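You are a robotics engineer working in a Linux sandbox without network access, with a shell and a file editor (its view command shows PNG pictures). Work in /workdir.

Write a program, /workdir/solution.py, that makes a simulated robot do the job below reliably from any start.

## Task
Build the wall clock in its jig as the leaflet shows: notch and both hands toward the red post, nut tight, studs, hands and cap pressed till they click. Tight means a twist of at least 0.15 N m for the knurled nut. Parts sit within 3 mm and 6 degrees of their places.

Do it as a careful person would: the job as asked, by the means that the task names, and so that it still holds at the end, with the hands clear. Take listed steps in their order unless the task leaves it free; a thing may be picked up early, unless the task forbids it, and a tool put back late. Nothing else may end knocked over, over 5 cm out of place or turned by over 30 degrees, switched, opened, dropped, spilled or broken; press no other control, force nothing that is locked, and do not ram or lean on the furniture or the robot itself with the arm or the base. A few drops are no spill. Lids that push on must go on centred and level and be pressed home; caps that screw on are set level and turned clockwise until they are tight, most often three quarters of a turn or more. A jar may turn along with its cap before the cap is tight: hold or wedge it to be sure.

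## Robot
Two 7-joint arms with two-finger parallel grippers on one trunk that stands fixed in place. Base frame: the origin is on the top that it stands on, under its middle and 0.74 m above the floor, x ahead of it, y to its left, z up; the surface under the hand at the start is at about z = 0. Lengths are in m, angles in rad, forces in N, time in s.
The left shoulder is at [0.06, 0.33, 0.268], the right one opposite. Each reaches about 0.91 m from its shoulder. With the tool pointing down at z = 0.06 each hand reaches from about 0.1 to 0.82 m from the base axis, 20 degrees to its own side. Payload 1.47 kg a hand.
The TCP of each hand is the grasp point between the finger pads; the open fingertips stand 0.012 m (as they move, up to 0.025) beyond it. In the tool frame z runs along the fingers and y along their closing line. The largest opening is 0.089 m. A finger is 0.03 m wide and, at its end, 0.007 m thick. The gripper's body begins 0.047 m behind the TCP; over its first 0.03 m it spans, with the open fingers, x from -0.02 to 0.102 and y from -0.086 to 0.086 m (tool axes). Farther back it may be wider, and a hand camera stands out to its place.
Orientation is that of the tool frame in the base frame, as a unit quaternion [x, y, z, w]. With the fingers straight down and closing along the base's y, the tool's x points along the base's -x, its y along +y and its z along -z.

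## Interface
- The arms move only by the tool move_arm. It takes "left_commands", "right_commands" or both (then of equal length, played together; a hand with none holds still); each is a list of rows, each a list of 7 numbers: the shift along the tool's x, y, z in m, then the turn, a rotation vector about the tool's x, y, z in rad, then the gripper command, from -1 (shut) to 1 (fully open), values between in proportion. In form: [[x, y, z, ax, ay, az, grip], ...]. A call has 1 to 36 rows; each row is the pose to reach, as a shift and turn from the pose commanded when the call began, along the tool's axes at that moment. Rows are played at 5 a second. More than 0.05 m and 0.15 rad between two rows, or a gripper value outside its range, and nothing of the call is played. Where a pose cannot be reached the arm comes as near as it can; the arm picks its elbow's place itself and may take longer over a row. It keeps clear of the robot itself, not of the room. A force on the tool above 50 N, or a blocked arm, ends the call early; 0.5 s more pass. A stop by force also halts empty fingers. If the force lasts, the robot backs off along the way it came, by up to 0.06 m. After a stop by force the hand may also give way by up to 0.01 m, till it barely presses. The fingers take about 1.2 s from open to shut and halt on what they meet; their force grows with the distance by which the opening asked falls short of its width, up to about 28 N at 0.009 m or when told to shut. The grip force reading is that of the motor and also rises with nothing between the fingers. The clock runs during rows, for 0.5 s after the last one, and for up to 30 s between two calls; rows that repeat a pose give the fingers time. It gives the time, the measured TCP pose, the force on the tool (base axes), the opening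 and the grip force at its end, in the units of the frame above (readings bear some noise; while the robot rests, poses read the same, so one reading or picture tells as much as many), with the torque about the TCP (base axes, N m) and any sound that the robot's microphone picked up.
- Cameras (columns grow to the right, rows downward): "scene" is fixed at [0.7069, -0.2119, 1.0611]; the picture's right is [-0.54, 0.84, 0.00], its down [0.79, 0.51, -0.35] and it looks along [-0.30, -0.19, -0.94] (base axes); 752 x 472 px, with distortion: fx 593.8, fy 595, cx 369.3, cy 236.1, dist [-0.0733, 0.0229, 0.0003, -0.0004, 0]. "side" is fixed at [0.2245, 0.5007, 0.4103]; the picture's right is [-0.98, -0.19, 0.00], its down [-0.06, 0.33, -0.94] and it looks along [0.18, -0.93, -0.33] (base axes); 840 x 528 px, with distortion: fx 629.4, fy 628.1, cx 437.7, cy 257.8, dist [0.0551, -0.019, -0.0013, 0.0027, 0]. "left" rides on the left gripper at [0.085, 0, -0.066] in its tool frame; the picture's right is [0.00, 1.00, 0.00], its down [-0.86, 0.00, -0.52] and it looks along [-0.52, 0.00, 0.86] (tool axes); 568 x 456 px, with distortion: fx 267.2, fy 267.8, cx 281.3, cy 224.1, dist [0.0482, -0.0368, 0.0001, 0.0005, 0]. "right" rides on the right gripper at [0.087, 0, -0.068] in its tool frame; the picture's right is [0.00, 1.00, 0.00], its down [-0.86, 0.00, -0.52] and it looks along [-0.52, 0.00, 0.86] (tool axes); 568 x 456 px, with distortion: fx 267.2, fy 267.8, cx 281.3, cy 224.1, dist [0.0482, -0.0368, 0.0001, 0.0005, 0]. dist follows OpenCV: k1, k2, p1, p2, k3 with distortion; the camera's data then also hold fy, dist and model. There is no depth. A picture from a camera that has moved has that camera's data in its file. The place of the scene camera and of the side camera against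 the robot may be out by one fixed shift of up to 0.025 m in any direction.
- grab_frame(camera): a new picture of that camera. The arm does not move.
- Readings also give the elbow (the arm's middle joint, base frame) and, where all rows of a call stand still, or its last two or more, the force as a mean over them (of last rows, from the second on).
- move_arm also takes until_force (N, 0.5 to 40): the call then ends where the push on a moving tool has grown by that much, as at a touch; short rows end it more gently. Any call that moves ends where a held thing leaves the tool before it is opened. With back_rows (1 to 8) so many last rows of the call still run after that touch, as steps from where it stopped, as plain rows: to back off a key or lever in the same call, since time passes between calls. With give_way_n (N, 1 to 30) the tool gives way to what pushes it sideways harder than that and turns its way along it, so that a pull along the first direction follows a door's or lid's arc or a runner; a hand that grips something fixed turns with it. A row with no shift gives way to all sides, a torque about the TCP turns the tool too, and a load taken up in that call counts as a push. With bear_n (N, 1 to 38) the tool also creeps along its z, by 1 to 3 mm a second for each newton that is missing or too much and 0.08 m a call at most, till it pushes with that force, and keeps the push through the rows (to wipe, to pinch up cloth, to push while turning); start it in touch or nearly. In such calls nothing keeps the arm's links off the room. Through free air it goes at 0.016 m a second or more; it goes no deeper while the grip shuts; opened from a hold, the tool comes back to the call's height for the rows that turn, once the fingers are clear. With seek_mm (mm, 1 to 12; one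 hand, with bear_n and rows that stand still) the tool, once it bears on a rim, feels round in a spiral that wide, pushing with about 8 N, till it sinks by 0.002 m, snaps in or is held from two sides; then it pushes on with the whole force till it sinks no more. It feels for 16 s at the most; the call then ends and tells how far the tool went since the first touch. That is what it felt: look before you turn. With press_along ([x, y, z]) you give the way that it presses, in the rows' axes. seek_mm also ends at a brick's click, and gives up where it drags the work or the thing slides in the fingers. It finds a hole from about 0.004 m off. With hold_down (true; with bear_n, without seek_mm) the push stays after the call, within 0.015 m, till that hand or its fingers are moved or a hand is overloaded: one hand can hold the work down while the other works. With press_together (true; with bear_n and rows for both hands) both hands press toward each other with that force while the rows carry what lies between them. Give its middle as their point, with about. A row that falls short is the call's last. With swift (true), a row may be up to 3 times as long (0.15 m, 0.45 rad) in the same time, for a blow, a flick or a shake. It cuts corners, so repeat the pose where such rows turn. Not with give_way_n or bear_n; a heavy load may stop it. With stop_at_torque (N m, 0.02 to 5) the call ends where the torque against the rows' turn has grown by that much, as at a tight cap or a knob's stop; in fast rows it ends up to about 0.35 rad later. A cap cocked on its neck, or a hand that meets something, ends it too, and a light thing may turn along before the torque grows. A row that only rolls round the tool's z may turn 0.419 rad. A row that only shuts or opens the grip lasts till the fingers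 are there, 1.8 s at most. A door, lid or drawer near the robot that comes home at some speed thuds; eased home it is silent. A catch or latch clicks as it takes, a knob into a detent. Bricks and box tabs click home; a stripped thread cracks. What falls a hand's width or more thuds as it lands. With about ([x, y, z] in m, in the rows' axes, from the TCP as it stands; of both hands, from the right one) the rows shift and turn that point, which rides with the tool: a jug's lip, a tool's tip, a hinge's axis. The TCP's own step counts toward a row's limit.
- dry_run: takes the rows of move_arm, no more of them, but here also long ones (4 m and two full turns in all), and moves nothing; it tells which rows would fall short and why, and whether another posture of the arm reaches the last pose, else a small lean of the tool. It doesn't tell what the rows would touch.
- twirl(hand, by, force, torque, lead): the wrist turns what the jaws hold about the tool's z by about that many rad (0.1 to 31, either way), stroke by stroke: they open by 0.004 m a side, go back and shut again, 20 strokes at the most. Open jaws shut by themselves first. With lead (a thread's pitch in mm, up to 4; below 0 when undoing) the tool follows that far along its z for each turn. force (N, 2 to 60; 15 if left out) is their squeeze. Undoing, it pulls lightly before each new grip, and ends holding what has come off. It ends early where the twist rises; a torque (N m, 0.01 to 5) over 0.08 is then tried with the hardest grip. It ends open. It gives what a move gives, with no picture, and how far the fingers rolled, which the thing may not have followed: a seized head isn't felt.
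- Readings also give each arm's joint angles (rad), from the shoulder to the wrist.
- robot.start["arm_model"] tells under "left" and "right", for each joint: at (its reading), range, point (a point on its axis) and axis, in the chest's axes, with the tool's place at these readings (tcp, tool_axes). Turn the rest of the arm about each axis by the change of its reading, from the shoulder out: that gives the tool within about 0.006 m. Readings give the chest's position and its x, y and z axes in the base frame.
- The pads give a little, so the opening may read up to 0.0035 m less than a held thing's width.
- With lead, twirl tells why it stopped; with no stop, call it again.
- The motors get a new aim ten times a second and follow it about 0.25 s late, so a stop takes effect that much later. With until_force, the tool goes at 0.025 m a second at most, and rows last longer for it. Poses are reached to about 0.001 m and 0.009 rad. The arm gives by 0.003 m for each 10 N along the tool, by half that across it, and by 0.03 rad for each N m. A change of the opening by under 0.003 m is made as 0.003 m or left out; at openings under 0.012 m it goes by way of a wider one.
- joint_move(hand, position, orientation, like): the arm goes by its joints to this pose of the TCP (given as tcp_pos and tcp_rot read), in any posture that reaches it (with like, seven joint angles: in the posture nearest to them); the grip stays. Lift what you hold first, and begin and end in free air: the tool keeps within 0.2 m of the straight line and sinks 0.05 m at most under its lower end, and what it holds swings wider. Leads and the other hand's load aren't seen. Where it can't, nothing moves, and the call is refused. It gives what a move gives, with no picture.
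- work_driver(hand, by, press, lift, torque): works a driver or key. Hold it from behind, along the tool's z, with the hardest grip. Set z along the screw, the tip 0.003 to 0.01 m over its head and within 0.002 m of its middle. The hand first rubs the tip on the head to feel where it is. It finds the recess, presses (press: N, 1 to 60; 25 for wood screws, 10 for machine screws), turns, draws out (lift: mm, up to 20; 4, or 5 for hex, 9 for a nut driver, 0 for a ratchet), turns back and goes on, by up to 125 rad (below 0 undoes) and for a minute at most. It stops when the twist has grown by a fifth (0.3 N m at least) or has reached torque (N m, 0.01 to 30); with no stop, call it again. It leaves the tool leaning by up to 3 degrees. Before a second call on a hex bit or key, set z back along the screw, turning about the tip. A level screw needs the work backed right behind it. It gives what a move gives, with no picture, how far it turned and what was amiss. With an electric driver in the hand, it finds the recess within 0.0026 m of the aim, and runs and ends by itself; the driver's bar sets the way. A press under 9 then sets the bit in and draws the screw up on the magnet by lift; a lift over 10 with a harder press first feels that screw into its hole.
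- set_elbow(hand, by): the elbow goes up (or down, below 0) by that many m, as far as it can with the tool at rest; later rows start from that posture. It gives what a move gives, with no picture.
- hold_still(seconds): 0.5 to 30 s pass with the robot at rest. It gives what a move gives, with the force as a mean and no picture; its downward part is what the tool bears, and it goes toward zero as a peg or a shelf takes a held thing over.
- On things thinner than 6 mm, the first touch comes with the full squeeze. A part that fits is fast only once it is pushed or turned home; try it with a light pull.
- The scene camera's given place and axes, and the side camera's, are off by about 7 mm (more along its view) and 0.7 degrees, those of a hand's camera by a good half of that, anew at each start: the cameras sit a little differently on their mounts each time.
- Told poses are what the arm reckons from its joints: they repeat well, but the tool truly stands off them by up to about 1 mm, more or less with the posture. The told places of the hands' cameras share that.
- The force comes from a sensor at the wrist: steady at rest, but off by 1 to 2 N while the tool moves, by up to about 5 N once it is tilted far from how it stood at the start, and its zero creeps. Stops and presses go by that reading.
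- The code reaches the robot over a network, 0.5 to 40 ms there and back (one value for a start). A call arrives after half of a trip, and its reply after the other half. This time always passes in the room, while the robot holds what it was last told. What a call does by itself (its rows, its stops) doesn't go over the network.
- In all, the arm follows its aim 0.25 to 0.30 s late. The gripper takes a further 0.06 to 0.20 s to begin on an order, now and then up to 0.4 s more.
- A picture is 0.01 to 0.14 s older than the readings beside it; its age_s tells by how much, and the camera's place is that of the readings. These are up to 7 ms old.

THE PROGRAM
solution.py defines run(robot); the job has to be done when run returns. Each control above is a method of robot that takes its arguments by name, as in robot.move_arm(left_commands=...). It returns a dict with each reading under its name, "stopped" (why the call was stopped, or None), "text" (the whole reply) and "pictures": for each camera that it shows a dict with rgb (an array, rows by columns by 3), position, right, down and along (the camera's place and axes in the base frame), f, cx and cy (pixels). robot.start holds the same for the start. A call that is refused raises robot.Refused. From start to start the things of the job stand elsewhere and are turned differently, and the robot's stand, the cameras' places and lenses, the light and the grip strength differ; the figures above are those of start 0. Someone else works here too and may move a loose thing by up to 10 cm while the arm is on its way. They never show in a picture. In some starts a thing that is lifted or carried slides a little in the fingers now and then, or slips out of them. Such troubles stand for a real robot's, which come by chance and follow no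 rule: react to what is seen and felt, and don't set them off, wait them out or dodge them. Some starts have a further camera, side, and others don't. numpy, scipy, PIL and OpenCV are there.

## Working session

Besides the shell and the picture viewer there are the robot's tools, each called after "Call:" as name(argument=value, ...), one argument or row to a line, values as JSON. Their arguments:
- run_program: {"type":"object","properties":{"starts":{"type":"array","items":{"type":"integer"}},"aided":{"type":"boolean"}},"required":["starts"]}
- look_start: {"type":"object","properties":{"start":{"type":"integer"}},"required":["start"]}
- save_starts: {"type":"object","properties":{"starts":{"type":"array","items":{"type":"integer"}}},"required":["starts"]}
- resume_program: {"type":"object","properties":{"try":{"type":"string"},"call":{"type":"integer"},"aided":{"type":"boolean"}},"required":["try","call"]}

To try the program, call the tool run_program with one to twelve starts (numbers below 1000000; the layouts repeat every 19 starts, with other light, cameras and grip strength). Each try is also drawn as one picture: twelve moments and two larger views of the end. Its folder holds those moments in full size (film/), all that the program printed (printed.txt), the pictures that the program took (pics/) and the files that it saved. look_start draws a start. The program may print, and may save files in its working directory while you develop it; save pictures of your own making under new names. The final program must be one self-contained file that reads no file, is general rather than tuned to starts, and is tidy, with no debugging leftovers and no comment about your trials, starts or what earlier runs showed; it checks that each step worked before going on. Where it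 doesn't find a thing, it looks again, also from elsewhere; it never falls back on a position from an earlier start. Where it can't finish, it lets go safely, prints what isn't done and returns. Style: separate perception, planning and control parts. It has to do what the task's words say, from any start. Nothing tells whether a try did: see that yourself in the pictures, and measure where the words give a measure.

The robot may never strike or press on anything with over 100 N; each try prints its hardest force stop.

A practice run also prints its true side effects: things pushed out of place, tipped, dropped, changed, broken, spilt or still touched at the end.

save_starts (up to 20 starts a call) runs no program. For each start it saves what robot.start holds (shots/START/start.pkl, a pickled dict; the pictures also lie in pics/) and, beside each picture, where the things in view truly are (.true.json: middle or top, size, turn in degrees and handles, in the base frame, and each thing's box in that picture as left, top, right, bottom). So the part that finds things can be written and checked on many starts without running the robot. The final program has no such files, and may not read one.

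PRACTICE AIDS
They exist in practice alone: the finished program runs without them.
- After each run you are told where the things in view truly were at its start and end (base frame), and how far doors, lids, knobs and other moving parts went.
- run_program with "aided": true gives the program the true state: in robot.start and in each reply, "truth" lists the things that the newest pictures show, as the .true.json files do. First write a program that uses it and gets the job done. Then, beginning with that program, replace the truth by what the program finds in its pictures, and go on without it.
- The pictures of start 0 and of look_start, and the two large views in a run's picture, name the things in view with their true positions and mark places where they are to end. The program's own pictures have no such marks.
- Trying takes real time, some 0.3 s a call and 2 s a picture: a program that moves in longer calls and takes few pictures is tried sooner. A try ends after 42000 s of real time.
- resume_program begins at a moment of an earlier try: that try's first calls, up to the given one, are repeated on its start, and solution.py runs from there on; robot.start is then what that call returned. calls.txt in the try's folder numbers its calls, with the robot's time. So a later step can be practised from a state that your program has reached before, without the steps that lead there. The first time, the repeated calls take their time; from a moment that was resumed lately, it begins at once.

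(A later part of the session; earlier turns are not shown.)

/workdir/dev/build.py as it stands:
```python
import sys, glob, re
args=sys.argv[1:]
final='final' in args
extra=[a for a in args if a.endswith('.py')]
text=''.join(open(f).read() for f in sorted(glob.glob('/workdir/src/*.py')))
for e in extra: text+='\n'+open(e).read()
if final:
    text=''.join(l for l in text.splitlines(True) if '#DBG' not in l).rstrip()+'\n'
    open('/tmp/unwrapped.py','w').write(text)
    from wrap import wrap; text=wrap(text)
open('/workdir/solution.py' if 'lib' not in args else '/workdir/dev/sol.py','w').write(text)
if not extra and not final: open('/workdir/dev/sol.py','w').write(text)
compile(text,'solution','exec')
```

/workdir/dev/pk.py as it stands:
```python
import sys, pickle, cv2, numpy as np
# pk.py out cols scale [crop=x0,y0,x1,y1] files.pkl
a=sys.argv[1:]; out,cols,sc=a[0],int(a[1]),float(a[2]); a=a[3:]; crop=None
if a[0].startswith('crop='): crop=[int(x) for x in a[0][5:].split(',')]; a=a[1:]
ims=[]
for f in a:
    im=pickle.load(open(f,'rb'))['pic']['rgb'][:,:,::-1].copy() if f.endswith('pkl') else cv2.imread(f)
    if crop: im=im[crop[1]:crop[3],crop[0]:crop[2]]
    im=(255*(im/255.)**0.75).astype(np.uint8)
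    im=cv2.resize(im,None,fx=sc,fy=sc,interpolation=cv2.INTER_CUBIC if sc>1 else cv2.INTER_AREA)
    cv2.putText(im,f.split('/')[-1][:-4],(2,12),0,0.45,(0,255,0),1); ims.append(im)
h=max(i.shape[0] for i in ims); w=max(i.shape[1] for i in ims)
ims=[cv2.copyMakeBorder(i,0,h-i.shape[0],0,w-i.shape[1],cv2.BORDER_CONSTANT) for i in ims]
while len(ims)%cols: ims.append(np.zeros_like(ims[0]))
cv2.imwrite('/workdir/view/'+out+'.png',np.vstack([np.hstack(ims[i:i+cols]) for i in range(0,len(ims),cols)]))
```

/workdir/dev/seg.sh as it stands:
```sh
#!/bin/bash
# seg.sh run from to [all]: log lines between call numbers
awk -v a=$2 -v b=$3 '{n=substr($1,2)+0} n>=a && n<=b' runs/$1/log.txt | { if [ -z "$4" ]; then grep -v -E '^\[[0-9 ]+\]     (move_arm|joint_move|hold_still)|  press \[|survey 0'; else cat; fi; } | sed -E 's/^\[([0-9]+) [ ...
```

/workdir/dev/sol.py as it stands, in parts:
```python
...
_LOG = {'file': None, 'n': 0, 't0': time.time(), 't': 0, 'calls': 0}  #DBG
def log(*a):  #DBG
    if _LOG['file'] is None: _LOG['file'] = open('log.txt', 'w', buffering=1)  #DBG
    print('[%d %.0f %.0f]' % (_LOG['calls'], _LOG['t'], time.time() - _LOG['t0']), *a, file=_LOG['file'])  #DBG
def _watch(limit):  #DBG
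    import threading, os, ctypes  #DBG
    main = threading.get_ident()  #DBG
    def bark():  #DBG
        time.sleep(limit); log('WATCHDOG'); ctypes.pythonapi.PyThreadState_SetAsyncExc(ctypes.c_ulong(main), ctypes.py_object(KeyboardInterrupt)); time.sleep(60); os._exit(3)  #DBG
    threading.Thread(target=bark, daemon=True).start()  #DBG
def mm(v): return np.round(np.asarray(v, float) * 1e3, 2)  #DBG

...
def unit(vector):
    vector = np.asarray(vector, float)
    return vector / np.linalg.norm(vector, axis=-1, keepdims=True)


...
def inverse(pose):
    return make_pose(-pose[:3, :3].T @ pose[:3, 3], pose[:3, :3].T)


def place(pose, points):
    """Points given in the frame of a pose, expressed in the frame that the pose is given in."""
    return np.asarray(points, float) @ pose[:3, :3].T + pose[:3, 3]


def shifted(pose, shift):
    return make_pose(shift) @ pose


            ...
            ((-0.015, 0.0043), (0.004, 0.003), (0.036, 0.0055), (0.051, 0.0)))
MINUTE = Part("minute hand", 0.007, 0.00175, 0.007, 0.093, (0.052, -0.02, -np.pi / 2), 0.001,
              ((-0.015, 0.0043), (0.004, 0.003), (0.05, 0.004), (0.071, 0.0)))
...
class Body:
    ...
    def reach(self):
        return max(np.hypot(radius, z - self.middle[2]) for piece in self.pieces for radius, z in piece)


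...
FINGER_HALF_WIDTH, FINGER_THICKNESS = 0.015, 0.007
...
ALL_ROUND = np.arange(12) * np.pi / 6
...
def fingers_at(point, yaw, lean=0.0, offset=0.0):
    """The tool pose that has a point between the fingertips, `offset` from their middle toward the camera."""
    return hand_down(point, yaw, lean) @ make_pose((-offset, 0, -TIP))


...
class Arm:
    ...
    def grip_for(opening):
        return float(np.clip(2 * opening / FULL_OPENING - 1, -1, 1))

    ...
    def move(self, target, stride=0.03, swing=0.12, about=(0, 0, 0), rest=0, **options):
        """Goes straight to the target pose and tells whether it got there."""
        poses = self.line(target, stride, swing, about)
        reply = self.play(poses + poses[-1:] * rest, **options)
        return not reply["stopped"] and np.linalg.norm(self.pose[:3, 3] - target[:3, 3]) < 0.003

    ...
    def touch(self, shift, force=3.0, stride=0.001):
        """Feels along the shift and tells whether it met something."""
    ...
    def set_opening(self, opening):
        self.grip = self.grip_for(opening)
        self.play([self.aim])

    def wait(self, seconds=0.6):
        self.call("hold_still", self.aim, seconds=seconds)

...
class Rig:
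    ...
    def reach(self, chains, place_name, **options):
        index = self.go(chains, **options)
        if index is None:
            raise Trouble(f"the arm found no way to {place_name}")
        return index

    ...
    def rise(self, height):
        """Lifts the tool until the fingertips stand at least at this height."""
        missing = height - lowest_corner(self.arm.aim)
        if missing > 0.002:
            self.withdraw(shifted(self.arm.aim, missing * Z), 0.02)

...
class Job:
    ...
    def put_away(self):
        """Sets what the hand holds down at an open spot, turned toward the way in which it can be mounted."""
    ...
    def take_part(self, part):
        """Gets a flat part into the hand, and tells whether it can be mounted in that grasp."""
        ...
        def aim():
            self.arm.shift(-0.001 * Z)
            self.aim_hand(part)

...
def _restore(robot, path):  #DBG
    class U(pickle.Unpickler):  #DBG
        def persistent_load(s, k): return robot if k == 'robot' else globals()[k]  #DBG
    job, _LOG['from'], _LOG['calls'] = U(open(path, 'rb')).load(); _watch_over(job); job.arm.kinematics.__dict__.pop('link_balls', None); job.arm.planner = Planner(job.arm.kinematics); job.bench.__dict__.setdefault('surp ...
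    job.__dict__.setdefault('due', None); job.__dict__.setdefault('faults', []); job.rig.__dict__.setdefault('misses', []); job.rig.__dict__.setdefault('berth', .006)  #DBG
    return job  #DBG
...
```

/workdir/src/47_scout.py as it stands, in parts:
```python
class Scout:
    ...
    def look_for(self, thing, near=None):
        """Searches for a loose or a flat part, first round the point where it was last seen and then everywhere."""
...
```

```bash
cd /workdir; grep "TRIAL\|stray\|standing\|TROUBLE\|part minute\|held\|TRUTH\|take:\|DROPPED" runs/062_start254/log.txt | cut -c1-190 | sed 's/\([0-9]\.[0-9][0-9][0-9]\)[0-9]*/\1/g; s/  */ /g; s/long minute hand minus expected//; s/minute hand//' | head -170
```

```text
[975 1516 18] stray  [ 10.79 -53.29 79.56] [ 0.002 0.112 -0.993] 0.912 1.0 -0.17
[975 1516 18] TRUTH : tool [-1.3 0.9 0.1] jig [-1.5 0.4 -0.1] yaw 180 tilt 175 174 [0.066, 0.081]
[984 1531 31] part  [ 0.6 -1.08 -0.1 ] -0.099 0.879 lean 34.377 cost 1.966 inf
[984 1531 31] TRUTH : tool [ 2. -0.6 -0.8] jig [-2. -0.8 -0.4] yaw 180 tilt 175 174 [0.066, 0.081]
[988 1536 35] take: touched False short 0.08
[990 1539 38] held [10.3 -0.53 20.72] 14.1
[992 1540 39] TRIAL take False
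[997 1548 59] DROPPED  at [ 45. -93. 25.]
[1006 1560 66] TRUTH : tool [61.7 29.1 20.3] jig [ 20.7 -66.7 -13.5] yaw 118 tilt 141 0 [-0.002, 0.032]
[1026 1585 85] stray  [ 59.77 -137.16 17.44] [-0.073 -0.201 0.976] 0.826 1.0 -0.26
[1026 1585 85] TRUTH : tool [-2.7 0.5 2.6] jig [-2.1 1.6 -2.6] yaw 171 tilt 141 12 [-0.002, 0.032]
[1035 1597 97] part  [-0.18 1.09 -0.43] -1.894 0.520 lean 0.0 cost 2.969 0.068
[1035 1597 97] TRUTH : tool [-1.6 1.8 2.5] jig [-1.9 1.4 -2.5] yaw 173 tilt 141 12 [-0.002, 0.032]
[1037 1600 99] take: touched True short 2.41
[1041 1605 104] TROUBLE the fingers missed the  
[1050 1618 116] part  [-4.88 1.55 -5.05] -2.065 0.280 lean 34.377 cost 3.479 0.043
[1050 1618 116] TRUTH : tool [13.9 6.1 -8.7] jig [ 0.2 -17.5 -0.6] yaw 140 tilt 161 12 [-0.002, 0.029]
[1082 1656 146] stray  [ 68.72 -136.95 23.95] [-0.124 0.271 -0.954] 0.931 0.95 -1.26
[1082 1656 146] TRUTH : tool [-1.6 -1. 0.5] jig [-1.3 1.4 -0.5] yaw -177 tilt 161 163 [-0.002, 0.029]
[1082 1656 146] TROUBLE the  has moved 
[1091 1670 157] part  [-0.31 0.2 0.7 ] -0.083 0.941 lean 0.0 cost 1.484 inf
[1091 1670 157] TRUTH : tool [1.4 0.1 1.2] jig [-0.8 1.2 -1.2] yaw -177 tilt 161 163 [-0.002, 0.029]
[1094 1674 160] take: touched True short 0.86
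[1098 1679 164] TROUBLE the fingers missed the  
[1107 1693 176] part  [ 1.93 -2.15 -0.51] 0.471 0.386 lean 34.377 cost 3.859 inf
[1107 1693 176] TRUTH : tool [ -5.9 -13.9 -1.1] jig [ 7.3 13. -2.5] yaw -145 tilt 161 163 [-0.005, 0.029]
[1139 1729 205] stray  [ 70.89 -136.86 22.73] [-0.161 0.240 -0.957 ] 0.935 0.975 -0.39
[1139 1729 205] TRUTH : tool [-1.1 -0.3 -0.6] jig [-1. 0.6 0.6] yaw -178 tilt 161 163 [-0.005, 0.029]
[1139 1729 205] TROUBLE the  has moved 
[1148 1740 215] part  [ 0.34 0.26 -1.14] 0.215 0.821 lean 34.377 cost 5.663 inf
[1148 1740 215] TRUTH : tool [-1.1 -0.1 1.7] jig [-1.5 1.1 -0.8] yaw -178 tilt 161 163 [-0.005, 0.029]
[1150 1744 217] take: touched True short -1.08
[1152 1746 220] held [10.08 0.65 22.13] 13.1
[1180 1778 250] stray  [ 184.64 -300.48 0.92] [ 0.011 -0.016 0.999] 0.941 1.0 -0.2
[1180 1778 250] TRUTH : tool [ 0.4 -1.6 -0. ] jig [-0.8 1.5 0. ] yaw 0 tilt 0 1 [0.0, 0.007]
[1180 1778 250] TROUBLE turned first 
[1189 1791 262] part  [ 0.45 -0.06 0.84] 0.017 0.964 lean 0.0 cost 2.449e-16 0.090
[1189 1791 262] TRUTH : tool [2. 0.5 0.3] jig [-1. 1.9 -0.3] yaw 0 tilt 0 0 [0.0, 0.007]
[1191 1794 263] take: touched False short 0.42
[1193 1796 265] held [ 0.18 -0.36 25.56] 14.1
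[1195 1798 267] TRIAL result 0 None
[1199 1804 272] DROPPED  at [ -3.17 -126.83 95.14]
[1207 1813 278] TRUTH : tool [-17.8 -6.3 77.1] jig [ -3.2 -10.2 -78.6] yaw 118 tilt 177 0 [0.013, 0.026]
[1224 1836 295] stray  [ 35.78 -123.33 30.29] [ 0.165 -0.155 -0.973] 0.428 0.875 -1.16
[1224 1836 295] TRUTH : tool [1.4 3.1 0.8] jig [ 3.2 -1. -0.8] yaw -2 tilt 177 167 [0.013, 0.026]
[1224 1836 296] standing [0.73 0.72 0.72 0.72]
[1247 1865 316] stray  [ -12.17 -109.85 22.02] [-0.042 -0.070 -0.996] 0.906 0.812 0.47
[1247 1865 316] TRUTH : tool [ 0. -1.7 -0.3] jig [-1.2 1.3 0.3] yaw -180 tilt 177 175 [0.013, 0.026]
[1255 1876 324] part  [ 0.08 -0.08 -0.33] -0.457 0.801 lean 51.566 cost 12.298 inf
[1255 1876 324] TRUTH : tool [1.3 0.5 1. ] jig [-1.3 1. 0.4] yaw 180 tilt 177 175 [0.013, 0.026]
[1259 1881 327] take: touched False short 0.24
[1261 1883 329] held [16.96 0.71 62.36] 8.0
[1289 1924 363] stray  [ 142.91 -154.67 0.25] [-0.004 0.007 1. ] 0.977 1.0 0.15
[1289 1924 363] TRUTH : tool [-1.4 0.1 -0.2] jig [-0.3 1.4 0.1] yaw 0 tilt 0 0 [0.0, 0.007]
[1289 1924 363] TROUBLE turned first 
[1298 1936 374] part  [ 0.28 -0.06 1.24] 0.109 0.982 lean 0.0 cost 0.0 0.053
[1298 1936 374] TRUTH : tool [-1.7 -0. 0.8] jig [-0.4 1.7 -0.7] yaw 0 tilt 0 0 [0.0, 0.007]
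[1305 1945 379] take: touched False short -0.18
[1307 1947 380] held [ 0.05 0.62 24.76] 14.1
[1309 1949 382] TRIAL result 1 None
[1313 1954 385] DROPPED  at [ 30.61 -131.47 94.84]
[1321 1962 390] TRUTH : tool [39.9 0.6 82.4] jig [-12.3 -47.3 -77.3] yaw 81 tilt 180 0 [0.017, 0.025]
[1338 1985 405] stray  [ 21.98 -138.14 24.91] [-0.005 0.018 -0.999] 0.948 1.0 1.14
[1338 1985 405] TRUTH : tool [ 1. 1.4 -0.1] jig [-0.4 1.6 0.1] yaw 180 tilt 180 179 [0.017, 0.025]
[1348 1996 415] part  [-0.74 -0.14 0.64] -0.110 0.834 lean 65.890 cost 2.382 inf
[1348 1996 415] TRUTH : tool [2. 0.4 0. ] jig [-0.1 0.9 1.8] yaw 179 tilt 180 179 [0.017, 0.025]
[1351 2000 417] take: touched True short 4.59
[1352 2001 418] TROUBLE the fingers met something above the  
[1361 2016 428] part  [ 0.15 0.09 -1.41] -0.116 0.806 lean 34.377 cost 2.727 inf
[1361 2016 428] TRUTH : tool [-1.3 -0.7 1.1] jig [-0.5 1.8 -0.2] yaw 179 tilt 180 179 [0.017, 0.025]
[1363 2019 430] take: touched False short -0.24
[1365 2021 432] held [ 9.31 -0.08 19.71] 14.1
[1393 2055 458] stray  [ 164.68 -381.01 9.07] [-0.060 -0.081 -0.994] 0.922 1.0 0.19
[1393 2055 458] TRUTH : tool [0.4 0.5 0.9] jig [-0.4 -0.5 -0.9] yaw 180 tilt 176 174 [-0.005, 0.009]
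[1393 2055 458] TROUBLE turned first 
[1402 2067 467] part  [-0.31 0.21 -0.51] -0.030 0.935 lean 34.377 cost 1.787 inf
[1402 2067 467] TRUTH : tool [1. 0.5 0.8] jig [-0.6 -0.2 -1.2] yaw 180 tilt 176 174 [-0.005, 0.009]
[1407 2073 471] take: touched False short -0.57
[1409 2076 472] held [ 9.08 -0.15 20.67] 14.1
[1435 2106 497] stray  [ 144.44 -321.17 1.09] [ 0.005 -0.018 0.999] 0.951 1.0 0.19
[1435 2106 497] TRUTH : tool [1.2 0.4 0.2] jig [ 0.2 1.3 -0.2] yaw 0 tilt 0 1 [0.0, 0.007]
[1435 2106 497] TROUBLE turned first 
[1444 2119 508] part  [0.19 0.04 1.21] -0.023 0.964 lean 0.0 cost 2.449e-16 0.061
[1444 2119 508] TRUTH : tool [1.3 0.4 0.7] jig [ 0.1 1.4 -0.7] yaw 0 tilt 0 0 [0.0, 0.007]
[1448 2124 511] take: touched False short 0.02
[1450 2127 513] held [-0.03 -0.24 24.89] 14.1
[1452 2129 514] TRIAL result 2 None
[1456 2133 518] DROPPED  at [ 23.36 -129.28 95.01]
[1464 2142 523] TRUTH : tool [-26.6 -15.3 80. ] jig [ -9.3 -21.2 -82.5] yaw 83 tilt 176 0 [0.009, 0.023]
[1482 2161 537] stray  [ 17.39 -110.54 22.64] [ 0.018 0.070 -0.997] 0.957 1.0 1.15
[1482 2161 537] TRUTH : tool [-1.6 -0.8 1.1] jig [-0.4 1.7 -1.1] yaw -180 tilt 176 176 [0.009, 0.023]
[1492 2175 547] part  [-0.72 -0.32 -0.46] -0.043 0.798 lean 51.566 cost 12.115 inf
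[1492 2175 547] TRUTH : tool [0.2 0.4 1. ] jig [-0.3 1. -0.5] yaw -180 tilt 176 176 [0.009, 0.023]
[1494 2179 549] take: touched True short 1.89
[1496 2181 551] held [20.21 -0.25 59.31] 8.0
[1523 2221 587] stray  [ 146.45 -146.21 0.03] [-0.006 -0.001 1. ] 0.983 1.0 -0.32
[1523 2221 587] TRUTH : tool [-0.6 1.3 -0.6] jig [-0.6 1.3 0.6] yaw 0 tilt 0 0 [0.0, 0.007]
[1523 2221 587] TROUBLE turned first 
[1532 2234 598] part  [ 0.35 -0.35 1.17] 0.091 0.976 lean 8.537e-07 cost 0.0 0.088
[1532 2234 598] TRUTH : tool [-1.7 0. 0.7] jig [-0.3 1.7 -0.7] yaw 0 tilt 0 0 [0.0, 0.007]
[1537 2241 601] take: touched False short 0.02
[1539 2243 603] held [-0.19 -0.22 24.93] 14.1
[1541 2245 605] TRIAL result 3 None
[1545 2249 608] DROPPED  at [ -2.48 -121.07 94.87]
[1553 2258 613] TRUTH : tool [-8. -4.2 85. ] jig [ 3.9 -2.5 -85.4] yaw 101 tilt 151 0 [-0.004, 0.03]
[1570 2278 627] stray  [ 8.79 -96.57 20.14] [-0.073 0.032 -0.996] 0.611 0.137 -0.32
[1570 2278 627] TRUTH : tool [13.3 1.4 2.3] jig [-12. 6. -2.2] yaw 174 tilt 151 175 [-0.004, 0.03]
[1570 2278 628] standing [0.56 0.59 0.6 0.55]
[1578 2291 635] stray  [ -1.23 -90.82 10. ] [-0.182 -0.258 -0.948] 0.698 1.0 0.47
[1578 2291 635] TRUTH : tool [ 0.9 2.1 -0.8] jig [-2.1 0.7 0.8] yaw 173 tilt 151 162 [-0.004, 0.03]
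[1600 2323 657] stray  [ -1.33 -90.7 10.34] [-0.181 -0.276 -0.943] 0.694 1.0 1.46
[1600 2323 657] TRUTH : tool [0.8 1.9 0.1] jig [-1.9 0.7 -0.1] yaw 174 tilt 151 161 [-0.004, 0.03]
[1600 2323 657] TROUBLE the arm found no way to the  
[1622 2354 678] stray  [ -2.07 -93. 2.34] [-0.044 -0.129 -0.990] 0.394 0.675 -6.62
[1622 2354 678] TRUTH : tool [-6. -3.7 -9.8] jig [ 0.2 5.5 10.8] yaw -179 tilt 151 172 [-0.004, 0.03]
[1622 2354 679] standing [0.78 0.73 0.76 0.76]
[1623 2356 681] TROUBLE the arm found no way to the  
[1673 2430 733] stray  [ -1.43 -90.41 11.01] [0.013 0.194 0.980] 0.905 0.45 2.04
[1673 2430 733] TRUTH : tool [-1.6 -0.1 6.5] jig [-1.2 -1. -6.5] yaw 174 tilt 151 11 [-0.004, 0.03]
[1673 2430 734] standing [0.65 0.68 0.63 0.66]
[1680 2441 742] stray  [ -2.25 -92.25 -0.29] [-0.109 0.059 -0.992] 0.516 0.412 -8.21
[1680 2441 742] TRUTH : tool [ 1.1 -3. -19.1] jig [ 0.1 3.1 19.1] yaw 177 tilt 151 173 [-0.004, 0.03]
[1680 2441 743] standing [0.71 0.73 0.71 0.73]
[1687 2448 748] stray  [ -1.47 -90.72 10.27] [-0.129 -0.296 -0.946] 0.839 0.6 1.42
[1687 2448 748] TRUTH : tool [-1.7 0.1 1.2] jig [-1.9 0.4 -0.9] yaw 173 tilt 151 161 [-0.004, 0.03]
[1695 2460 758] part  [ 0.72 0.27 -0.88] 0.370 0.755 lean 65.890 cost 17.049 inf
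[1695 2460 758] TRUTH : tool [ 0.3 -1. 2.1] jig [-2.2 0.8 -0.6] yaw 174 tilt 151 161 [-0.004, 0.03]
[1697 2464 760] take: touched True short 1.86
[1701 2468 763] TROUBLE the fingers missed the  
[1710 2478 771] part  [-2.22 -3.66 0.32] 0.633 0.854 lean 65.890 cost 17.049 inf
[1710 2478 771] TRUTH : tool [ 0.9 -0.5 -0.6] jig [-0.2 -0.5 1.1] yaw 176 tilt 155 161 [-0.003, 0.026]
[1714 2483 775] take: touched True short 0.76
[1718 2488 780] TROUBLE the fingers missed the  
[1727 2497 788] part  [-1.38 -3.93 -1.68] -1.528 0.676 lean 65.890 cost 20.699 inf
[1727 2497 788] TRUTH : tool [-1.4 -0.4 1.2] jig [-0.7 0.2 -1.8] yaw 178 tilt 156 161 [-0.003, 0.024]
[1729 2500 790] take: touched True short -2.09
[1733 2505 794] TROUBLE the fingers missed the  
[1742 2515 801] part  [-1.66 4.7 1.73] -1.117 0.316 lean 65.890 cost 17.049 inf
[1742 2515 801] TRUTH : tool [-4.1 16.5 13.5] jig [ 4.3 19.2 -9.3] yaw -154 tilt 175 161 [-0.005, 0.009]
[1807 2599 857] stray  [ -1.91 -89.25 8.26] [-0.003 0.106 -0.994] 0.931 0.975 0.57
[1807 2599 857] TRUTH : tool [-0.8 1.5 0.8] jig [-1.7 0.5 -0.6] yaw 179 tilt 175 174 [-0.005, 0.009]
[1807 2599 857] TROUBLE the  has moved 
[1858 2662 902] stray  [ -1.76 -89.32 8.63] [-0.005 0.105 -0.994] 0.925 0.975 0.95
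[1858 2662 902] TRUTH : tool [-1. 1.6 1.2] jig [-1.8 0.7 -1. ] yaw 180 tilt 175 174 [-0.005, 0.009]
[1858 2662 902] TROUBLE the arm found no way to the  
[1858 2662 902] TRIAL result 4 the arm found no way to the 
```

```bash
cd /workdir && for r in "1036 1041" "1093 1098" "1696 1701" "1713 1718" "1728 1733"; do W=150 bash dev/seg.sh 062_start254 $r all | grep -v "RAISED\|TROUBLE"; done; python3 dev/pk.py a 2 1.5 runs/062_start254/{1023,1026,1575,1578,1670,1673}_enter_part.pkl 2>&1 | tail -1; ls runs/062_start254/*enter_part.pkl | cut -c19-22 | tr '\n' ' '
```

```text
1036 move_arm p [366.1 174.3 60.8] F [ 0.7 -0.1 -1.1] w 25.9 
1037 move_arm {'until_force': 2.5} p [366.6 173.9 48.3] OFF [-0.27 -0.47 -7.41] 0.003 F [ 0.7 0. -1.1] w 25.9 stopped in row 9 (left hand): touch
1037 take: touched True short 2.41
1038 move_arm p [366.8 173.8 48.4] F [ 0.6 -0.2 -0.7] w 0.0 
1039 hold_still {'seconds': 0.5} p [366.7 173.8 48.4] F [ 0.7 -0.3 -0.8] w 0.0 
1040 move_arm p [366.4 174. 48.2] F [ 0.6 0. -1.2] w 25.9 
1041 move_arm p [366.3 174.2 81.7] F [ 0.7 -0.4 -1.2] w 25.9 
1093 move_arm p [377.9 166.5 62. ] F [ 0.7 -0.2 -1.4] w 25.9 
1094 move_arm {'until_force': 2.5} p [377.9 166.3 47.5] OFF [-0.24 0.32 -5.86] 0.002 F [ 0.7 -0.3 -0.3] w 25.9 stopped in row 10 (left hand): touch
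1094 take: touched True short 0.86
1095 move_arm p [378.1 166.1 48. ] F [ 1.3 -1.2 0. ] w 0.0 
1096 hold_still {'seconds': 0.5} p [378.1 166.2 48. ] F [ 1.4 -1. 0.5] w 0.0 
1097 move_arm p [377.5 166.7 47.5] F [ 0.7 -0.1 -0.9] w 25.9 
1098 move_arm p [377.3 166.8 81.6] F [ 0.6 -0.3 -1.2] w 25.9 
1696 move_arm p [376.3 197.4 57.7] F [ 1.3 -0.4 -0.7] w 19.8 
1697 move_arm {'until_force': 2.5} p [376.9 197.4 44.6] OFF [ 6.36 0.34 -2.59] 0.002 F [ 0.8 -0.5 -0.1] w 19.8 stopped in row 9 (left hand): touch
1697 take: touched True short 1.86
1698 move_arm p [377. 197.4 44.6] F [ 1. -0.3 -0.8] w 0.0 
1699 hold_still {'seconds': 0.5} p [376.9 197.4 44.6] F [ 1. -0.4 -0.7] w 0.0 
1700 move_arm p [376.9 197.5 44.5] F [ 1.1 -0.2 -0.7] w 19.8 
1701 move_arm p [376.5 197.4 77.8] F [ 0.9 -0.4 -0.8] w 19.8 
1713 move_arm p [378.7 200. 57.3] F [ 1. -0.3 -0.7] w 19.8 
1714 move_arm {'until_force': 2.5} p [378.9 199.7 43.5] OFF [ 5.12 -0.2 -2.65] 0.004 F [ 1.1 -0.8 0.6] w 19.8 stopped in row 9 (left hand): touch
1714 take: touched True short 0.76
1715 move_arm p [378.9 199.7 43.5] F [ 1.1 -0.4 -0.5] w 0.0 
1716 hold_still {'seconds': 0.5} p [378.9 199.7 43.5] F [ 1.2 -0.4 -0.6] w 0.0 
1717 move_arm p [379.5 200.3 43.4] F [ 1. -0.4 -0.7] w 19.8 
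1718 move_arm p [378.9 200.1 77.7] F [ 1.3 -0.5 -0.7] w 19.8 
1728 move_arm p [378.6 201.4 58.6] F [ 1.2 -0.3 -0.7] w 19.8 
1729 move_arm {'until_force': 2.5} p [378.7 201.2 41.4] OFF [ 2.67 0.47 -1.15] 0.003 F [ 1.1 -0.7 0.2] w 19.8 stopped in row 10 (left hand): touch
1729 take: touched True short -2.09
1730 move_arm p [378.6 201.3 41.3] F [ 1.1 -0.4 -0.9] w 0.0 
1731 hold_still {'seconds': 0.5} p [378.7 201.2 41.3] F [ 1.1 -0.4 -0.9] w 0.0 
1732 move_arm p [378.8 201.2 41.4] F [ 1.3 -0.3 -0.8] w 19.8 
1733 move_arm p [378.7 201.2 79. ] F [ 1.1 -0.6 -0.6] w 19.8 
FileNotFoundError: [Errno 2] No such file or directory: 'runs/062_start254/1575_enter_part.pkl'
0972 0975 1023 1026 1079 1082 1136 1139 1177 1180 1221 1224 1244 1247 1286 1289 1335 1338 1390 1393 1432 1435 1478 1482 1520 1523 1567 1570 1574 1578 1596 1600 1618 1622 1670 1673 1676 1680 1684 1687 1804 1807 1855 1858 
```

```bash
cd /workdir && grep -H "DROPPED\|TROUBLE" runs/05[569]_*/log.txt | grep -v "start258\|start254\|start248" | sed 's/runs\///; s/\/log.txt//; s/  */ /g' | cut -c1-140; python3 dev/pk.py a 2 1.3 runs/062_start254/{1023,1026,1574,1578,1855,1858}_enter_part.pkl
```

```text
055_start211:[129 222 329] TROUBLE making room
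055_start211:[137 232 337] TROUBLE making room
055_start211:[144 241 345] TROUBLE making room
055_start211:[151 250 354] TROUBLE making room
055_start211:[158 259 363] TROUBLE making room
055_start211:[166 269 372] TROUBLE making room
055_start211:[384 732 962] TROUBLE the stud turned in the fingers 
055_start211:[771 1288 1864] TROUBLE the hour hand has moved 
055_start214:[81 132 209] TROUBLE making room
055_start214:[83 134 210] DROPPED nut at [-165.69 -88.87 35.33]
055_start214:[553 946 1318] TROUBLE the stud slipped out of the fingers 
055_start214:[554 948 1319] DROPPED stud at [ 125.19 -298.32 65.1 ]
055_start217:[638 1052 1592] TROUBLE the hour hand slipped out of the fingers 
055_start217:[639 1054 1593] DROPPED hour hand at [ 66.96 -177.04 57.85]
055_start217:[728 1168 1701] TROUBLE the minute hand slipped out of the fingers 
055_start217:[728 1168 1701] DROPPED minute hand at [-114.5 28.73 273.22]
055_start217:[843 1331 1961] TROUBLE the minute hand did not go on 
055_start217:[892 1392 2011] TROUBLE the minute hand has moved 
055_start218:[102 167 261] TROUBLE making room
055_start226:[150 219 301] TROUBLE the hanger slipped out of the fingers 
055_start226:[150 219 301] DROPPED hanger at [-166.53 -279.51 136.42]
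055_start226:[195 272 338] TROUBLE the hanger slipped out of the fingers 
055_start226:[196 273 338] DROPPED hanger at [-194.98 -265. 33.73]
056_start229:[383 693 790] TROUBLE the stud has moved 
056_start230:[128 206 324] TROUBLE making room
056_start230:[136 216 332] TROUBLE making room
056_start230:[143 224 341] TROUBLE making room
056_start230:[150 233 349] TROUBLE making room
056_start230:[158 243 357] TROUBLE making room
056_start230:[165 252 368] TROUBLE making room
056_start232:[495 842 1140] TROUBLE the stud slipped out of the fingers 
056_start232:[496 843 1141] DROPPED stud at [ 51.49 -439.86 52.48]
056_start240:[81 131 216] TROUBLE making room
056_start240:[105 166 257] TROUBLE making room
056_start241:[133 209 302] TROUBLE making room
056_start242:[77 129 208] TROUBLE making room
056_start242:[102 163 237] TROUBLE making room
056_start245:[149 233 328] TROUBLE the hanger slipped out of the fingers 
056_start245:[150 234 328] DROPPED hanger at [ -0.24 -0.72 127.2 ]
056_start246:[679 1129 1636] TROUBLE the hour hand slipped out of the fingers 
056_start246:[680 1130 1637] DROPPED hour hand at [ 41.01 -161.55 80.59]
059_start247:[779 1210 1946] TROUBLE the fingers missed the cap 
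059_start249:[134 227 347] TROUBLE making room
059_start249:[142 237 358] TROUBLE making room
059_start249:[150 247 368] TROUBLE making room
059_start249:[158 257 377] TROUBLE making room
059_start249:[166 266 387] TROUBLE making room
059_start249:[173 275 397] TROUBLE making room
059_start251:[643 1078 1654] TROUBLE the stud has moved 
059_start255:[248 358 490] TROUBLE the fingers missed the nut 
059_start256:[273 389 534] TROUBLE the nut has moved 
059_start257:[137 212 320] TROUBLE making room
```

View /workdir/view/a.png

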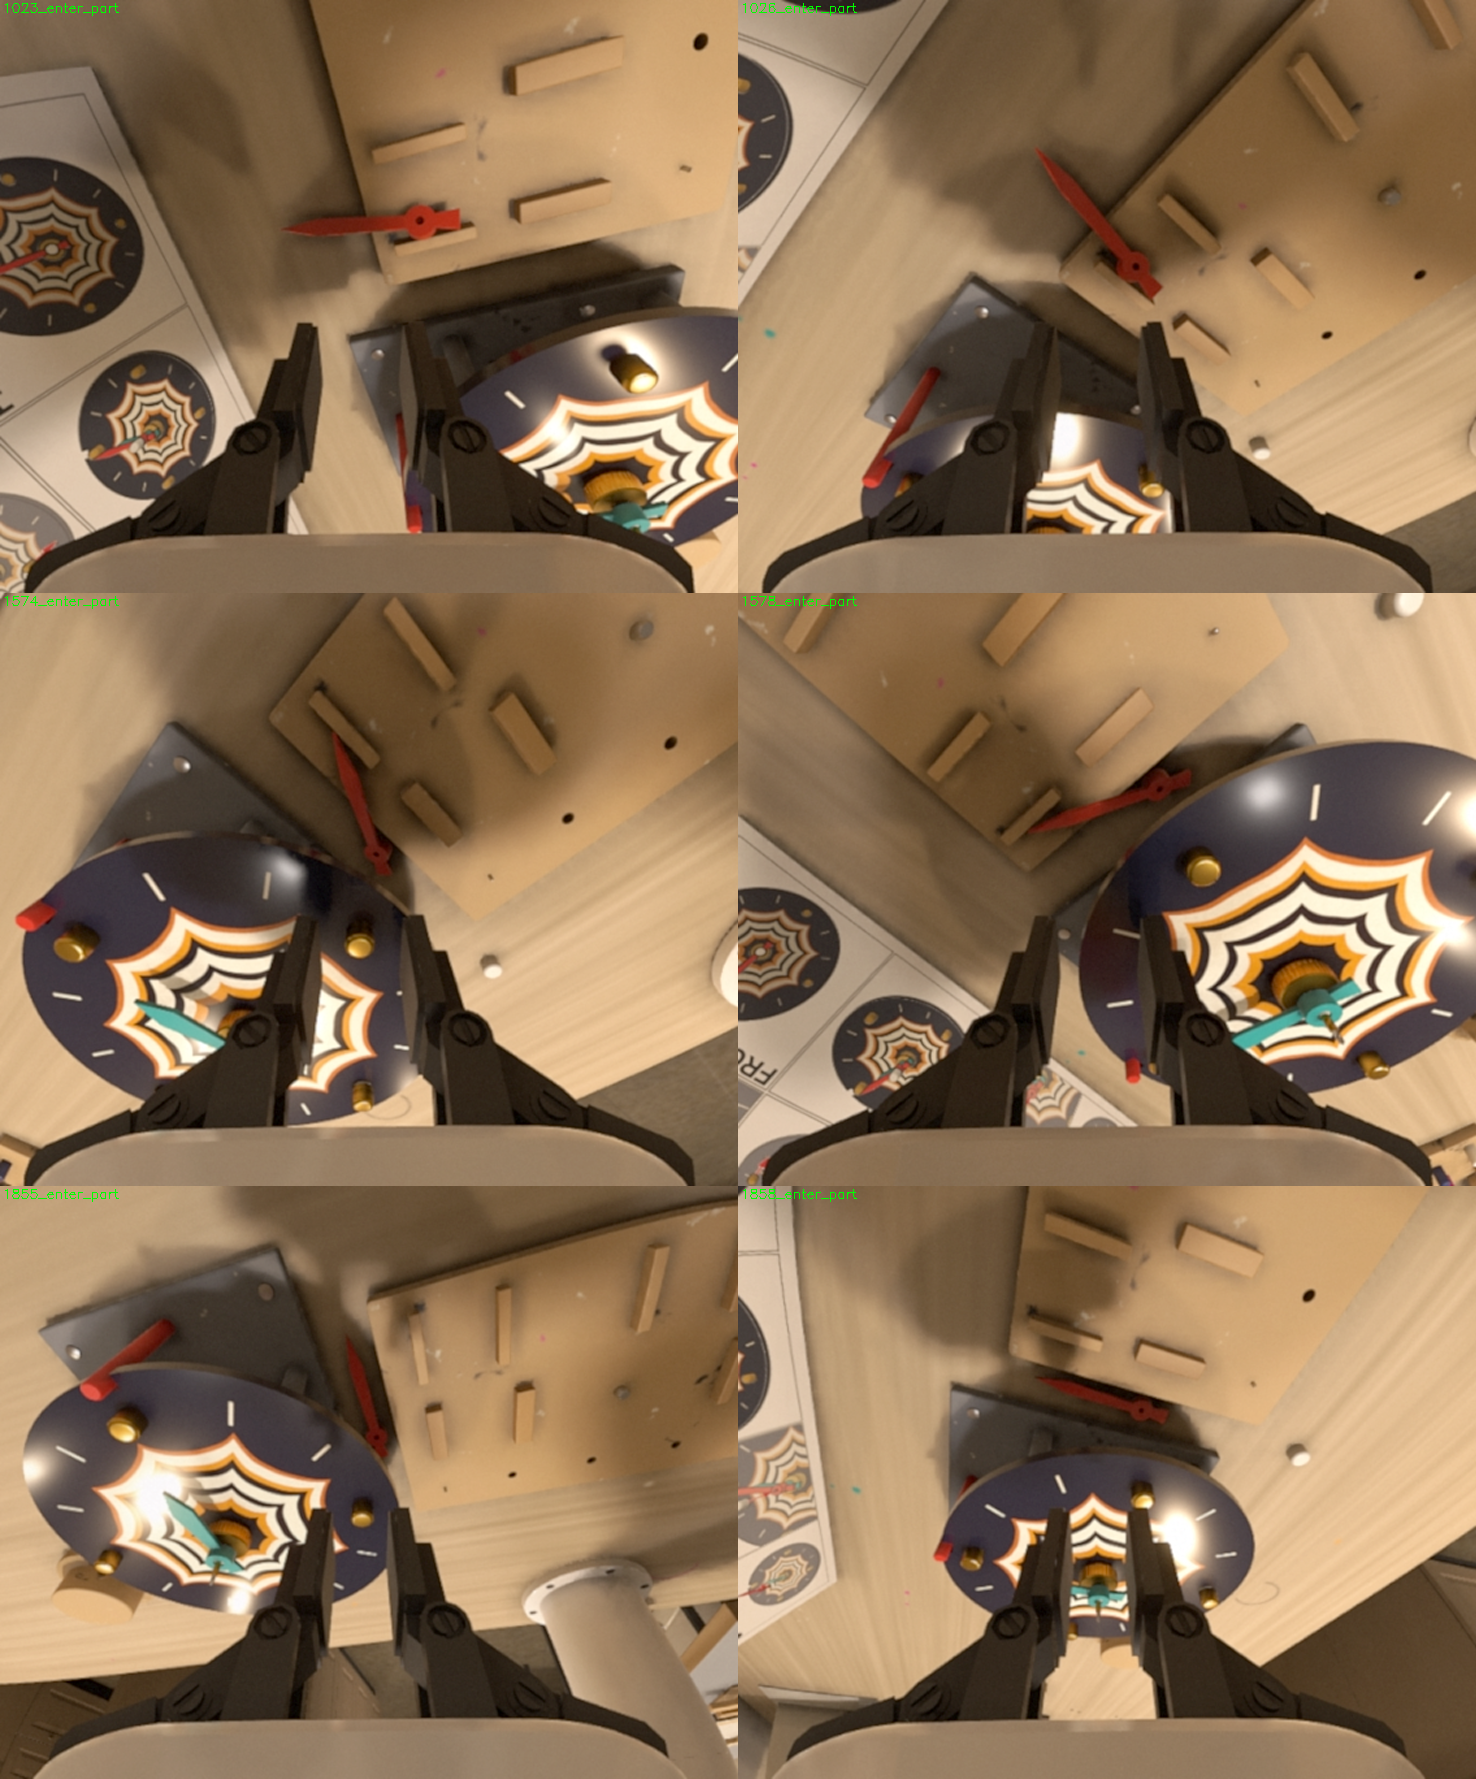

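```bash
cd /workdir && cat > dev/e38.py <<'EOF'
RESUME='/workdir/runs/059_start254/state_14.pk'
def run(robot):
    _watch(5000)
    try:
        job=_restore(robot,RESUME); rig,arm,b=job.rig,job.arm,job.bench; part=MINUTE
        arm.wait(.5); arm.aim=arm.pose; arm.grip=arm.grip_for(.03); _LOG['calls']=955
        del b.waiting[MINUTE]; job.due=MINUTE
        job.scout.look_for(MINUTE,place(b.jig,(.033,-.058,.11)))
        log('TRIAL take', job.take_part(MINUTE)); job.put_away()
        for lean,x,force in ((.9,.05,2),(.6,.0,2),(.3,.05,4),(1.15,.05,1.5)):
            pose=b.waiting.pop(part); p=place(pose,(x,0,.002 if x else .007))
            arm.set_opening(0)
            tools=[fingers_at(p,yaw,-lean,-FINGER_HALF_WIDTH) for yaw in ALL_ROUND]
            i=rig.reach([[shifted(t,.04*Z),shifted(t,.005*Z)] for t in tools],'x',margin=0); t=tools[i]
            arm.move(shifted(t,.01*Z)); arm.touch(-.014*Z,force)
            d=.04*unit(pose[:3,0]*(1,1,0))*(1 if x else -1)
            arm.move(shifted(arm.aim,d),stride=.003,bear_n=force,press_along=[*map(float,-arm.aim[2,:3])])
            rig.rise(.08); log('TRIAL',lean,x,force,'expected',mm(place(inverse(b.jig),pose[:3,3]+d)))
            job.scout.look_for(part,p)
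    except BaseException: log(traceback.format_exc()); print('EXC')
EOF
python3 dev/build.py dev/e38.py
```

```text
(no output)
```

Call:
resume_program(
  try="059_start254",
  call=950,
  aided=true,
)

```text
start 254: the program ran to its end; ended at 2033 s after 413 calls; force stops 0; side effects: none; picture: runs/063_start254/film.png
truly, at the start (base frame, m): steel hanger middle [0.205, 0.104, 0.023], turned 135.0 degrees; rubber washer middle [0.335, 0.232, 0.024], turned -135.0 degrees; poured clock face middle [0.505, 0.538, 0.043], turned -166.0 degrees; brass washer middle [0.298, 0.196, 0.023], turned -135.0 degrees; knurled nut middle [0.26, -0.014, 0.005], turned -105.0 degrees; hour stud middle [0.131, 0.217, 0.006], turned 160.0 degrees; hour stud middle [0.372, 0.307, 0.016], turned -104.0 degrees; hour stud middle [0.072, 0.043, 0.006], turned -67.0 degrees; hour stud middle [0.069, 0.088, 0.006], turned -66.0 degrees; short hour hand middle [0.357, 0.173, 0.026], turned 135.0 degrees; long minute hand middle [0.271, 0.089, 0.026], turned 135.0 degrees; white cap middle [0.28, 0.349, 0.006], turned -16.0 degrees; leaflet middle [0.613, 0.092, 0.133], turned -141.0 degrees; clock movement middle [0.428, 0.322, 0.075], turned -135.0 degrees; parts board middle [0.268, 0.158, 0.011], turned -135.0 degrees
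truly, at the end (base frame, m): poured clock face middle [0.428, 0.321, 0.068], turned -135.0 degrees; knurled nut middle [0.428, 0.321, 0.078], turned -82.0 degrees; hour stud middle [0.485, 0.265, 0.074], turned 91.0 degrees; hour stud middle [0.484, 0.378, 0.074], turned 87.0 degrees; hour stud middle [0.372, 0.264, 0.074], turned 95.0 degrees; hour stud middle [0.371, 0.378, 0.075], turned 46.0 degrees; short hour hand middle [0.44, 0.31, 0.089], turned -134.0 degrees; long minute hand middle [0.646, 0.285, 0.004], turned -155.0 degrees; white cap middle [0.28, 0.349, 0.006], turned -16.0 degrees
EXC
```

```bash
cd /workdir; grep "TRIAL\|stray\|standing\|TROUBLE\|bear_n\|Error" runs/063_start254/log.txt | cut -c1-230 | sed 's/\([0-9]\.[0-9][0-9][0-9]\)[0-9]*/\1/g; s/  */ /g; s/long minute hand minus expected//; s/minute hand//' | head -70
```

```text
[975 1516 17] stray  [ 10.66 -52.98 78.66] [ 0.040 0.065 -0.997 ] 0.902 0.85 -0.85
[991 1540 36] TRIAL take False
[1025 1582 76] stray  [ 84.47 159.3 1.17] [-0.005 -0.011 0.999] 0.977 1.0 0.64
[1032 1594 86] move_arm {'bear_n': 2, 'press_along': [-0.783, -7.612e-17, 0.621]} p [635.2 285.3 30.3] F [0.6 0.6 1.6] w 0.0 
[1033 1595 88] TRIAL 0.9 0.05 2 expected [122.38 146.54 -0. ]
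[1050 1609 100] stray  [122.1 146.66 1.43] [0.005 0.008 0.999] 0.957 1.0 1.31
[1056 1619 109] move_arm {'bear_n': 2, 'press_along': [-0.564, -1.010e-16, 0.825]} p [598.5 374.5 36.2] F [ 1.4 -1.1 1.9] w 0.0 
[1057 1620 110] TRIAL 0.6 0.0 2 expected [ 84.11 159.18 0. ]
[1075 1643 128] stray  [ 84.68 158.93 1.41] [-0.007 0.021 0.999] 0.954 1.0 1.06
[1081 1652 136] move_arm {'bear_n': 4, 'press_along': [-0.295, -1.169e-16, 0.955]} p [647.3 298.9 30.5] F [0.1 1.3 4.4] w 0.0 
[1082 1654 137] TRIAL 0.3 0.05 4 expected [122.76 146.68 -0. ]
[1099 1668 152] stray  [121.69 147.22 0.34] [-0.001 0.033 0.999] 0.935 1.0 -0.18
[1106 1680 162] move_arm {'bear_n': 1.5, 'press_along': [-0.912, -5.002e-17, 0.408]} p [650.6 274.8 27. ] F [-0.2 0.8 1.7] w 0.0 
[1107 1682 164] TRIAL 1.15 0.05 1.5 expected [159.78 134.99 0. ]
[1125 1702 181] stray  [155.8 137.45 0.86] [ 0.034 -0.007 0.999] 0.971 0.9 -4.95
[1125 1702 182] standing [0.68 0.7 0.67 0.69]
[1142 1722 197] stray  [155.7 137.24 0.83] [0.018 0.008 0.999] 0.920 0.9 -6.18
[1142 1722 199] standing [0.73 0.72 0.71 0.72]
[1161 1744 217] stray  [155.8 137.43 0.86] [ 0.012 -0.003 0.999] 0.892 0.9 -5.76
[1161 1744 218] standing [0.73 0.72 0.71 0.71]
[1167 1751 223] stray  [156.13 137.32 0.5 ] [0.022 0.021 0.999] 0.902 0.9 -6.76
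[1167 1751 225] standing [0.88 0.76 0.83 0.77]
[1222 1836 289] stray  [155.79 137.41 1.18] [ 0.033 -0.016 0.999] 0.902 0.9 -4.78
[1222 1836 290] standing [0.72 0.71 0.7 0.71]
[1272 1898 338] stray  [155.79 137.52 0.73] [ 0.021 -0.008 0.999] 0.963 0.9 -5.12
[1272 1898 340] standing [0.67 0.68 0.66 0.68]
[1278 1905 345] stray  [156.37 137.35 1.1 ] [0.002 0.028 0.999] 0.910 0.9 -7.25
[1278 1905 346] standing [0.9 0.78 0.85 0.78]
[1336 1989 407] stray  [155.95 137.52 1.04] [ 0.009 -0.009 0.999] 0.899 0.9 -5.69
[1336 1989 409] standing [0.73 0.7 0.71 0.72]
```

```bash
cd /workdir && grep -h "RAISED" runs/05[569]_*/log.txt | sed 's/^\[[^]]*\] //' | sort | uniq -c | sort -rn; grep "RAISED\|inspect\|found" runs/059_start249/log.txt | sed 's/\([0-9]\.[0-9][0-9][0-9]\)[0-9]*/\1/g; s/  */ /g' | head -44; python3 dev/pk.py a 2 1.3 runs/059_start249/013[0-4]_confirm.pkl; sed -n '/^class Box/,$p' src/00_head.py | head -70
```

```text
     18 RAISED the fingers cannot get at a stud
      7 RAISED the jig could not be measured
      6 RAISED the arm found no way to the minute hand
      6 RAISED a stud was not found
      5 RAISED the stud has moved
      3 RAISED the stud slipped out of the fingers
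      3 RAISED the hanger slipped out of the fingers
      2 RAISED the stud turned in the fingers
      2 RAISED the minute hand slipped out of the fingers
      2 RAISED the hour hand slipped out of the fingers
      2 RAISED the fingers missed the cap
      2 RAISED the fingers met something above the stud
      1 RAISED the nut slipped out of the fingers
      1 RAISED the nut has moved
      1 RAISED the minute hand has moved
      1 RAISED the minute hand did not go on
      1 RAISED the hour hand has moved
      1 RAISED the fingers missed the stud
      1 RAISED the fingers missed the nut
      1 RAISED the clock face did not go on
[49 78 106] found nut [257.38 331.4 4.12] [-0.028 0.030 0.999] 0.024
[49 78 131] found stud [177.74 289.39 5.67] [ 0.404 0.913 -0.035] 0.080
[49 78 140] found stud [ 184.73 -100.92 6.53] [ 0.184 0.982 -0.031] 0.039
[49 78 149] found stud [363.84 60.5 6.82] [-0.927 0.372 -0.022] 0.035
[49 78 182] found cap [458.27 296.04 5.61] [0. 0. 1.] 0.005
[49 78 182] found stud [420.6 340.38 7.15] [-0.826 0.561 -0.039] 0.151
[69 134 237] inspect nut 2 [ 0.8 -0.93 0.63] [ 0.001 -0.021 0.999] 0.041
[104 186 296] inspect cap 2 [ 0.28 0.06 -0.14] [-0. 0. 1.] 0.108
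[134 227 346] inspect stud 2 [ 0.84 -1.07 -0.2 ] [-0.617 0.785 -0.042] 0.133
[134 227 347] RAISED the fingers cannot get at a stud
[142 237 358] inspect stud 2 [ 0.04 0.54 -0.87] [-0.630 0.774 -0.050] 0.145
[142 237 358] RAISED the fingers cannot get at a stud
[150 247 367] inspect stud 2 [-0.15 -0.43 0.82] [-0.613 0.788 -0.048] 0.134
[150 247 368] RAISED the fingers cannot get at a stud
[158 257 377] inspect stud 2 [ 0.08 -0.1 0.47] [-0.632 0.772 -0.058] 0.120
[158 257 377] RAISED the fingers cannot get at a stud
[166 266 387] inspect stud 2 [ 0.08 -0.09 0.19] [-0.621 0.781 -0.048] 0.122
[166 266 387] RAISED the fingers cannot get at a stud
[173 275 396] inspect stud 2 [ 0.16 -0.05 -0.45] [-0.627 0.777 -0.053 ] 0.146
[173 275 397] RAISED the fingers cannot get at a stud
[313 474 666] inspect nut 2 [-0.82 -0.74 -1.07] [-0.013 -0.014 0.999] 0.036
[379 723 1093] inspect stud 2 [ 0.43 -0.33 0.95] [ 0.318 0.947 -0.032 ] 0.048
[411 770 1138] inspect stud 2 [-2.52 -0.23 -4.68] [-0.999 -0.009 -0.043] 0.016
[500 890 1408] inspect stud 2 [-0.92 0.04 -1.23] [-0.919 0.389 -0.052] 0.043
[591 1024 1659] inspect stud 2 [-0.08 0.33 -0.12] [ 0.225 0.972 -0.052] 0.039
[677 1144 1944] inspect stud 2 [ 0.41 -0.46 -0.34] [-0.681 0.730 -0.038] 0.038
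[707 1181 1978] inspect stud 2 [ 3.65 -0.78 0.57] [-0.016 0.999 -0.013] 0.036
[854 1367 2324] inspect cap 2 [-0.09 -0.14 -0.58] [0. 0. 1.] 0.131
class Box:
    pose: np.ndarray
    half: np.ndarray

    @classmethod
    def spanning(cls, frame, low, high):
        low, high = np.array(low, float), np.array(high, float)
        return cls(frame @ make_pose((low + high) / 2), (high - low) / 2)

    def distance(self, points):
        over = np.abs((points - self.pose[:3, 3]) @ self.pose[:3, :3]) - self.half
        return np.linalg.norm(np.maximum(over, 0), axis=-1) + np.minimum(over.max(-1), 0)

    def crossing(self, start, ways, margin):
        """Where the lines start + t * way enter and leave the solid, grown by the margin."""
        start, ways = (start - self.pose[:3, 3]) @ self.pose[:3, :3], ways @ self.pose[:3, :3] + 1e-12
        ends = np.stack([(side * (self.half + margin) - start) / ways for side in (-1, 1)])
        return ends.min(0).max(-1), ends.max(0).min(-1)


@dataclass
class Column:
    """An upright cylinder."""
    centre: np.ndarray
    radius: float
    low: float
    high: float

    def distance(self, points):
        side = np.hypot(points[..., 0] - self.centre[0], points[..., 1] - self.centre[1]) - self.radius
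        ends = np.maximum(self.low - points[..., 2], points[..., 2] - self.high)
        return np.hypot(np.maximum(side, 0), np.maximum(ends, 0)) + np.minimum(np.maximum(side, ends), 0)

    def crossing(self, start, ways, margin):
        enter, leave = round_crossing(start[:2] - self.centre[:2], ways[..., :2], self.radius + margin)
        ends = np.stack([(height - start[2]) / (ways[..., 2] + 1e-12) for height in (self.low - margin, self.high + margin)])
        return np.maximum(enter, ends.min(0)), np.minimum(leave, ends.max(0))


@dataclass
class Ball:
    centre: np.ndarray
    radius: float

    def distance(self, points):
        return np.linalg.norm(points - self.centre, axis=-1) - self.radius

    def crossing(self, start, ways, margin):
        return round_crossing(start - self.centre, ways, self.radius + margin)


def round_crossing(start, ways, radius):
    """Where lines enter and leave a circle or sphere about the origin; they leave first if they miss it."""
    square = (ways * ways).sum(-1) + 1e-18
    nearest = -(ways @ start) / square
    excess = nearest ** 2 - (start @ start - radius ** 2) / square
    half = np.sign(excess) * np.sqrt(np.abs(excess))
    return nearest - half, nearest + half


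def hidden(solids, eye, points, margin):
    """Which points have a solid, grown by the margin, between them and the eye."""
    blocked = np.zeros(np.shape(points)[:-1], bool)
    for solid in solids:
        enter, leave = solid.crossing(eye, points - eye, margin)
        blocked |= (enter < leave) & (enter < 1) & (enter > 0)
    return blocked


def distance_to(solids, points):
```

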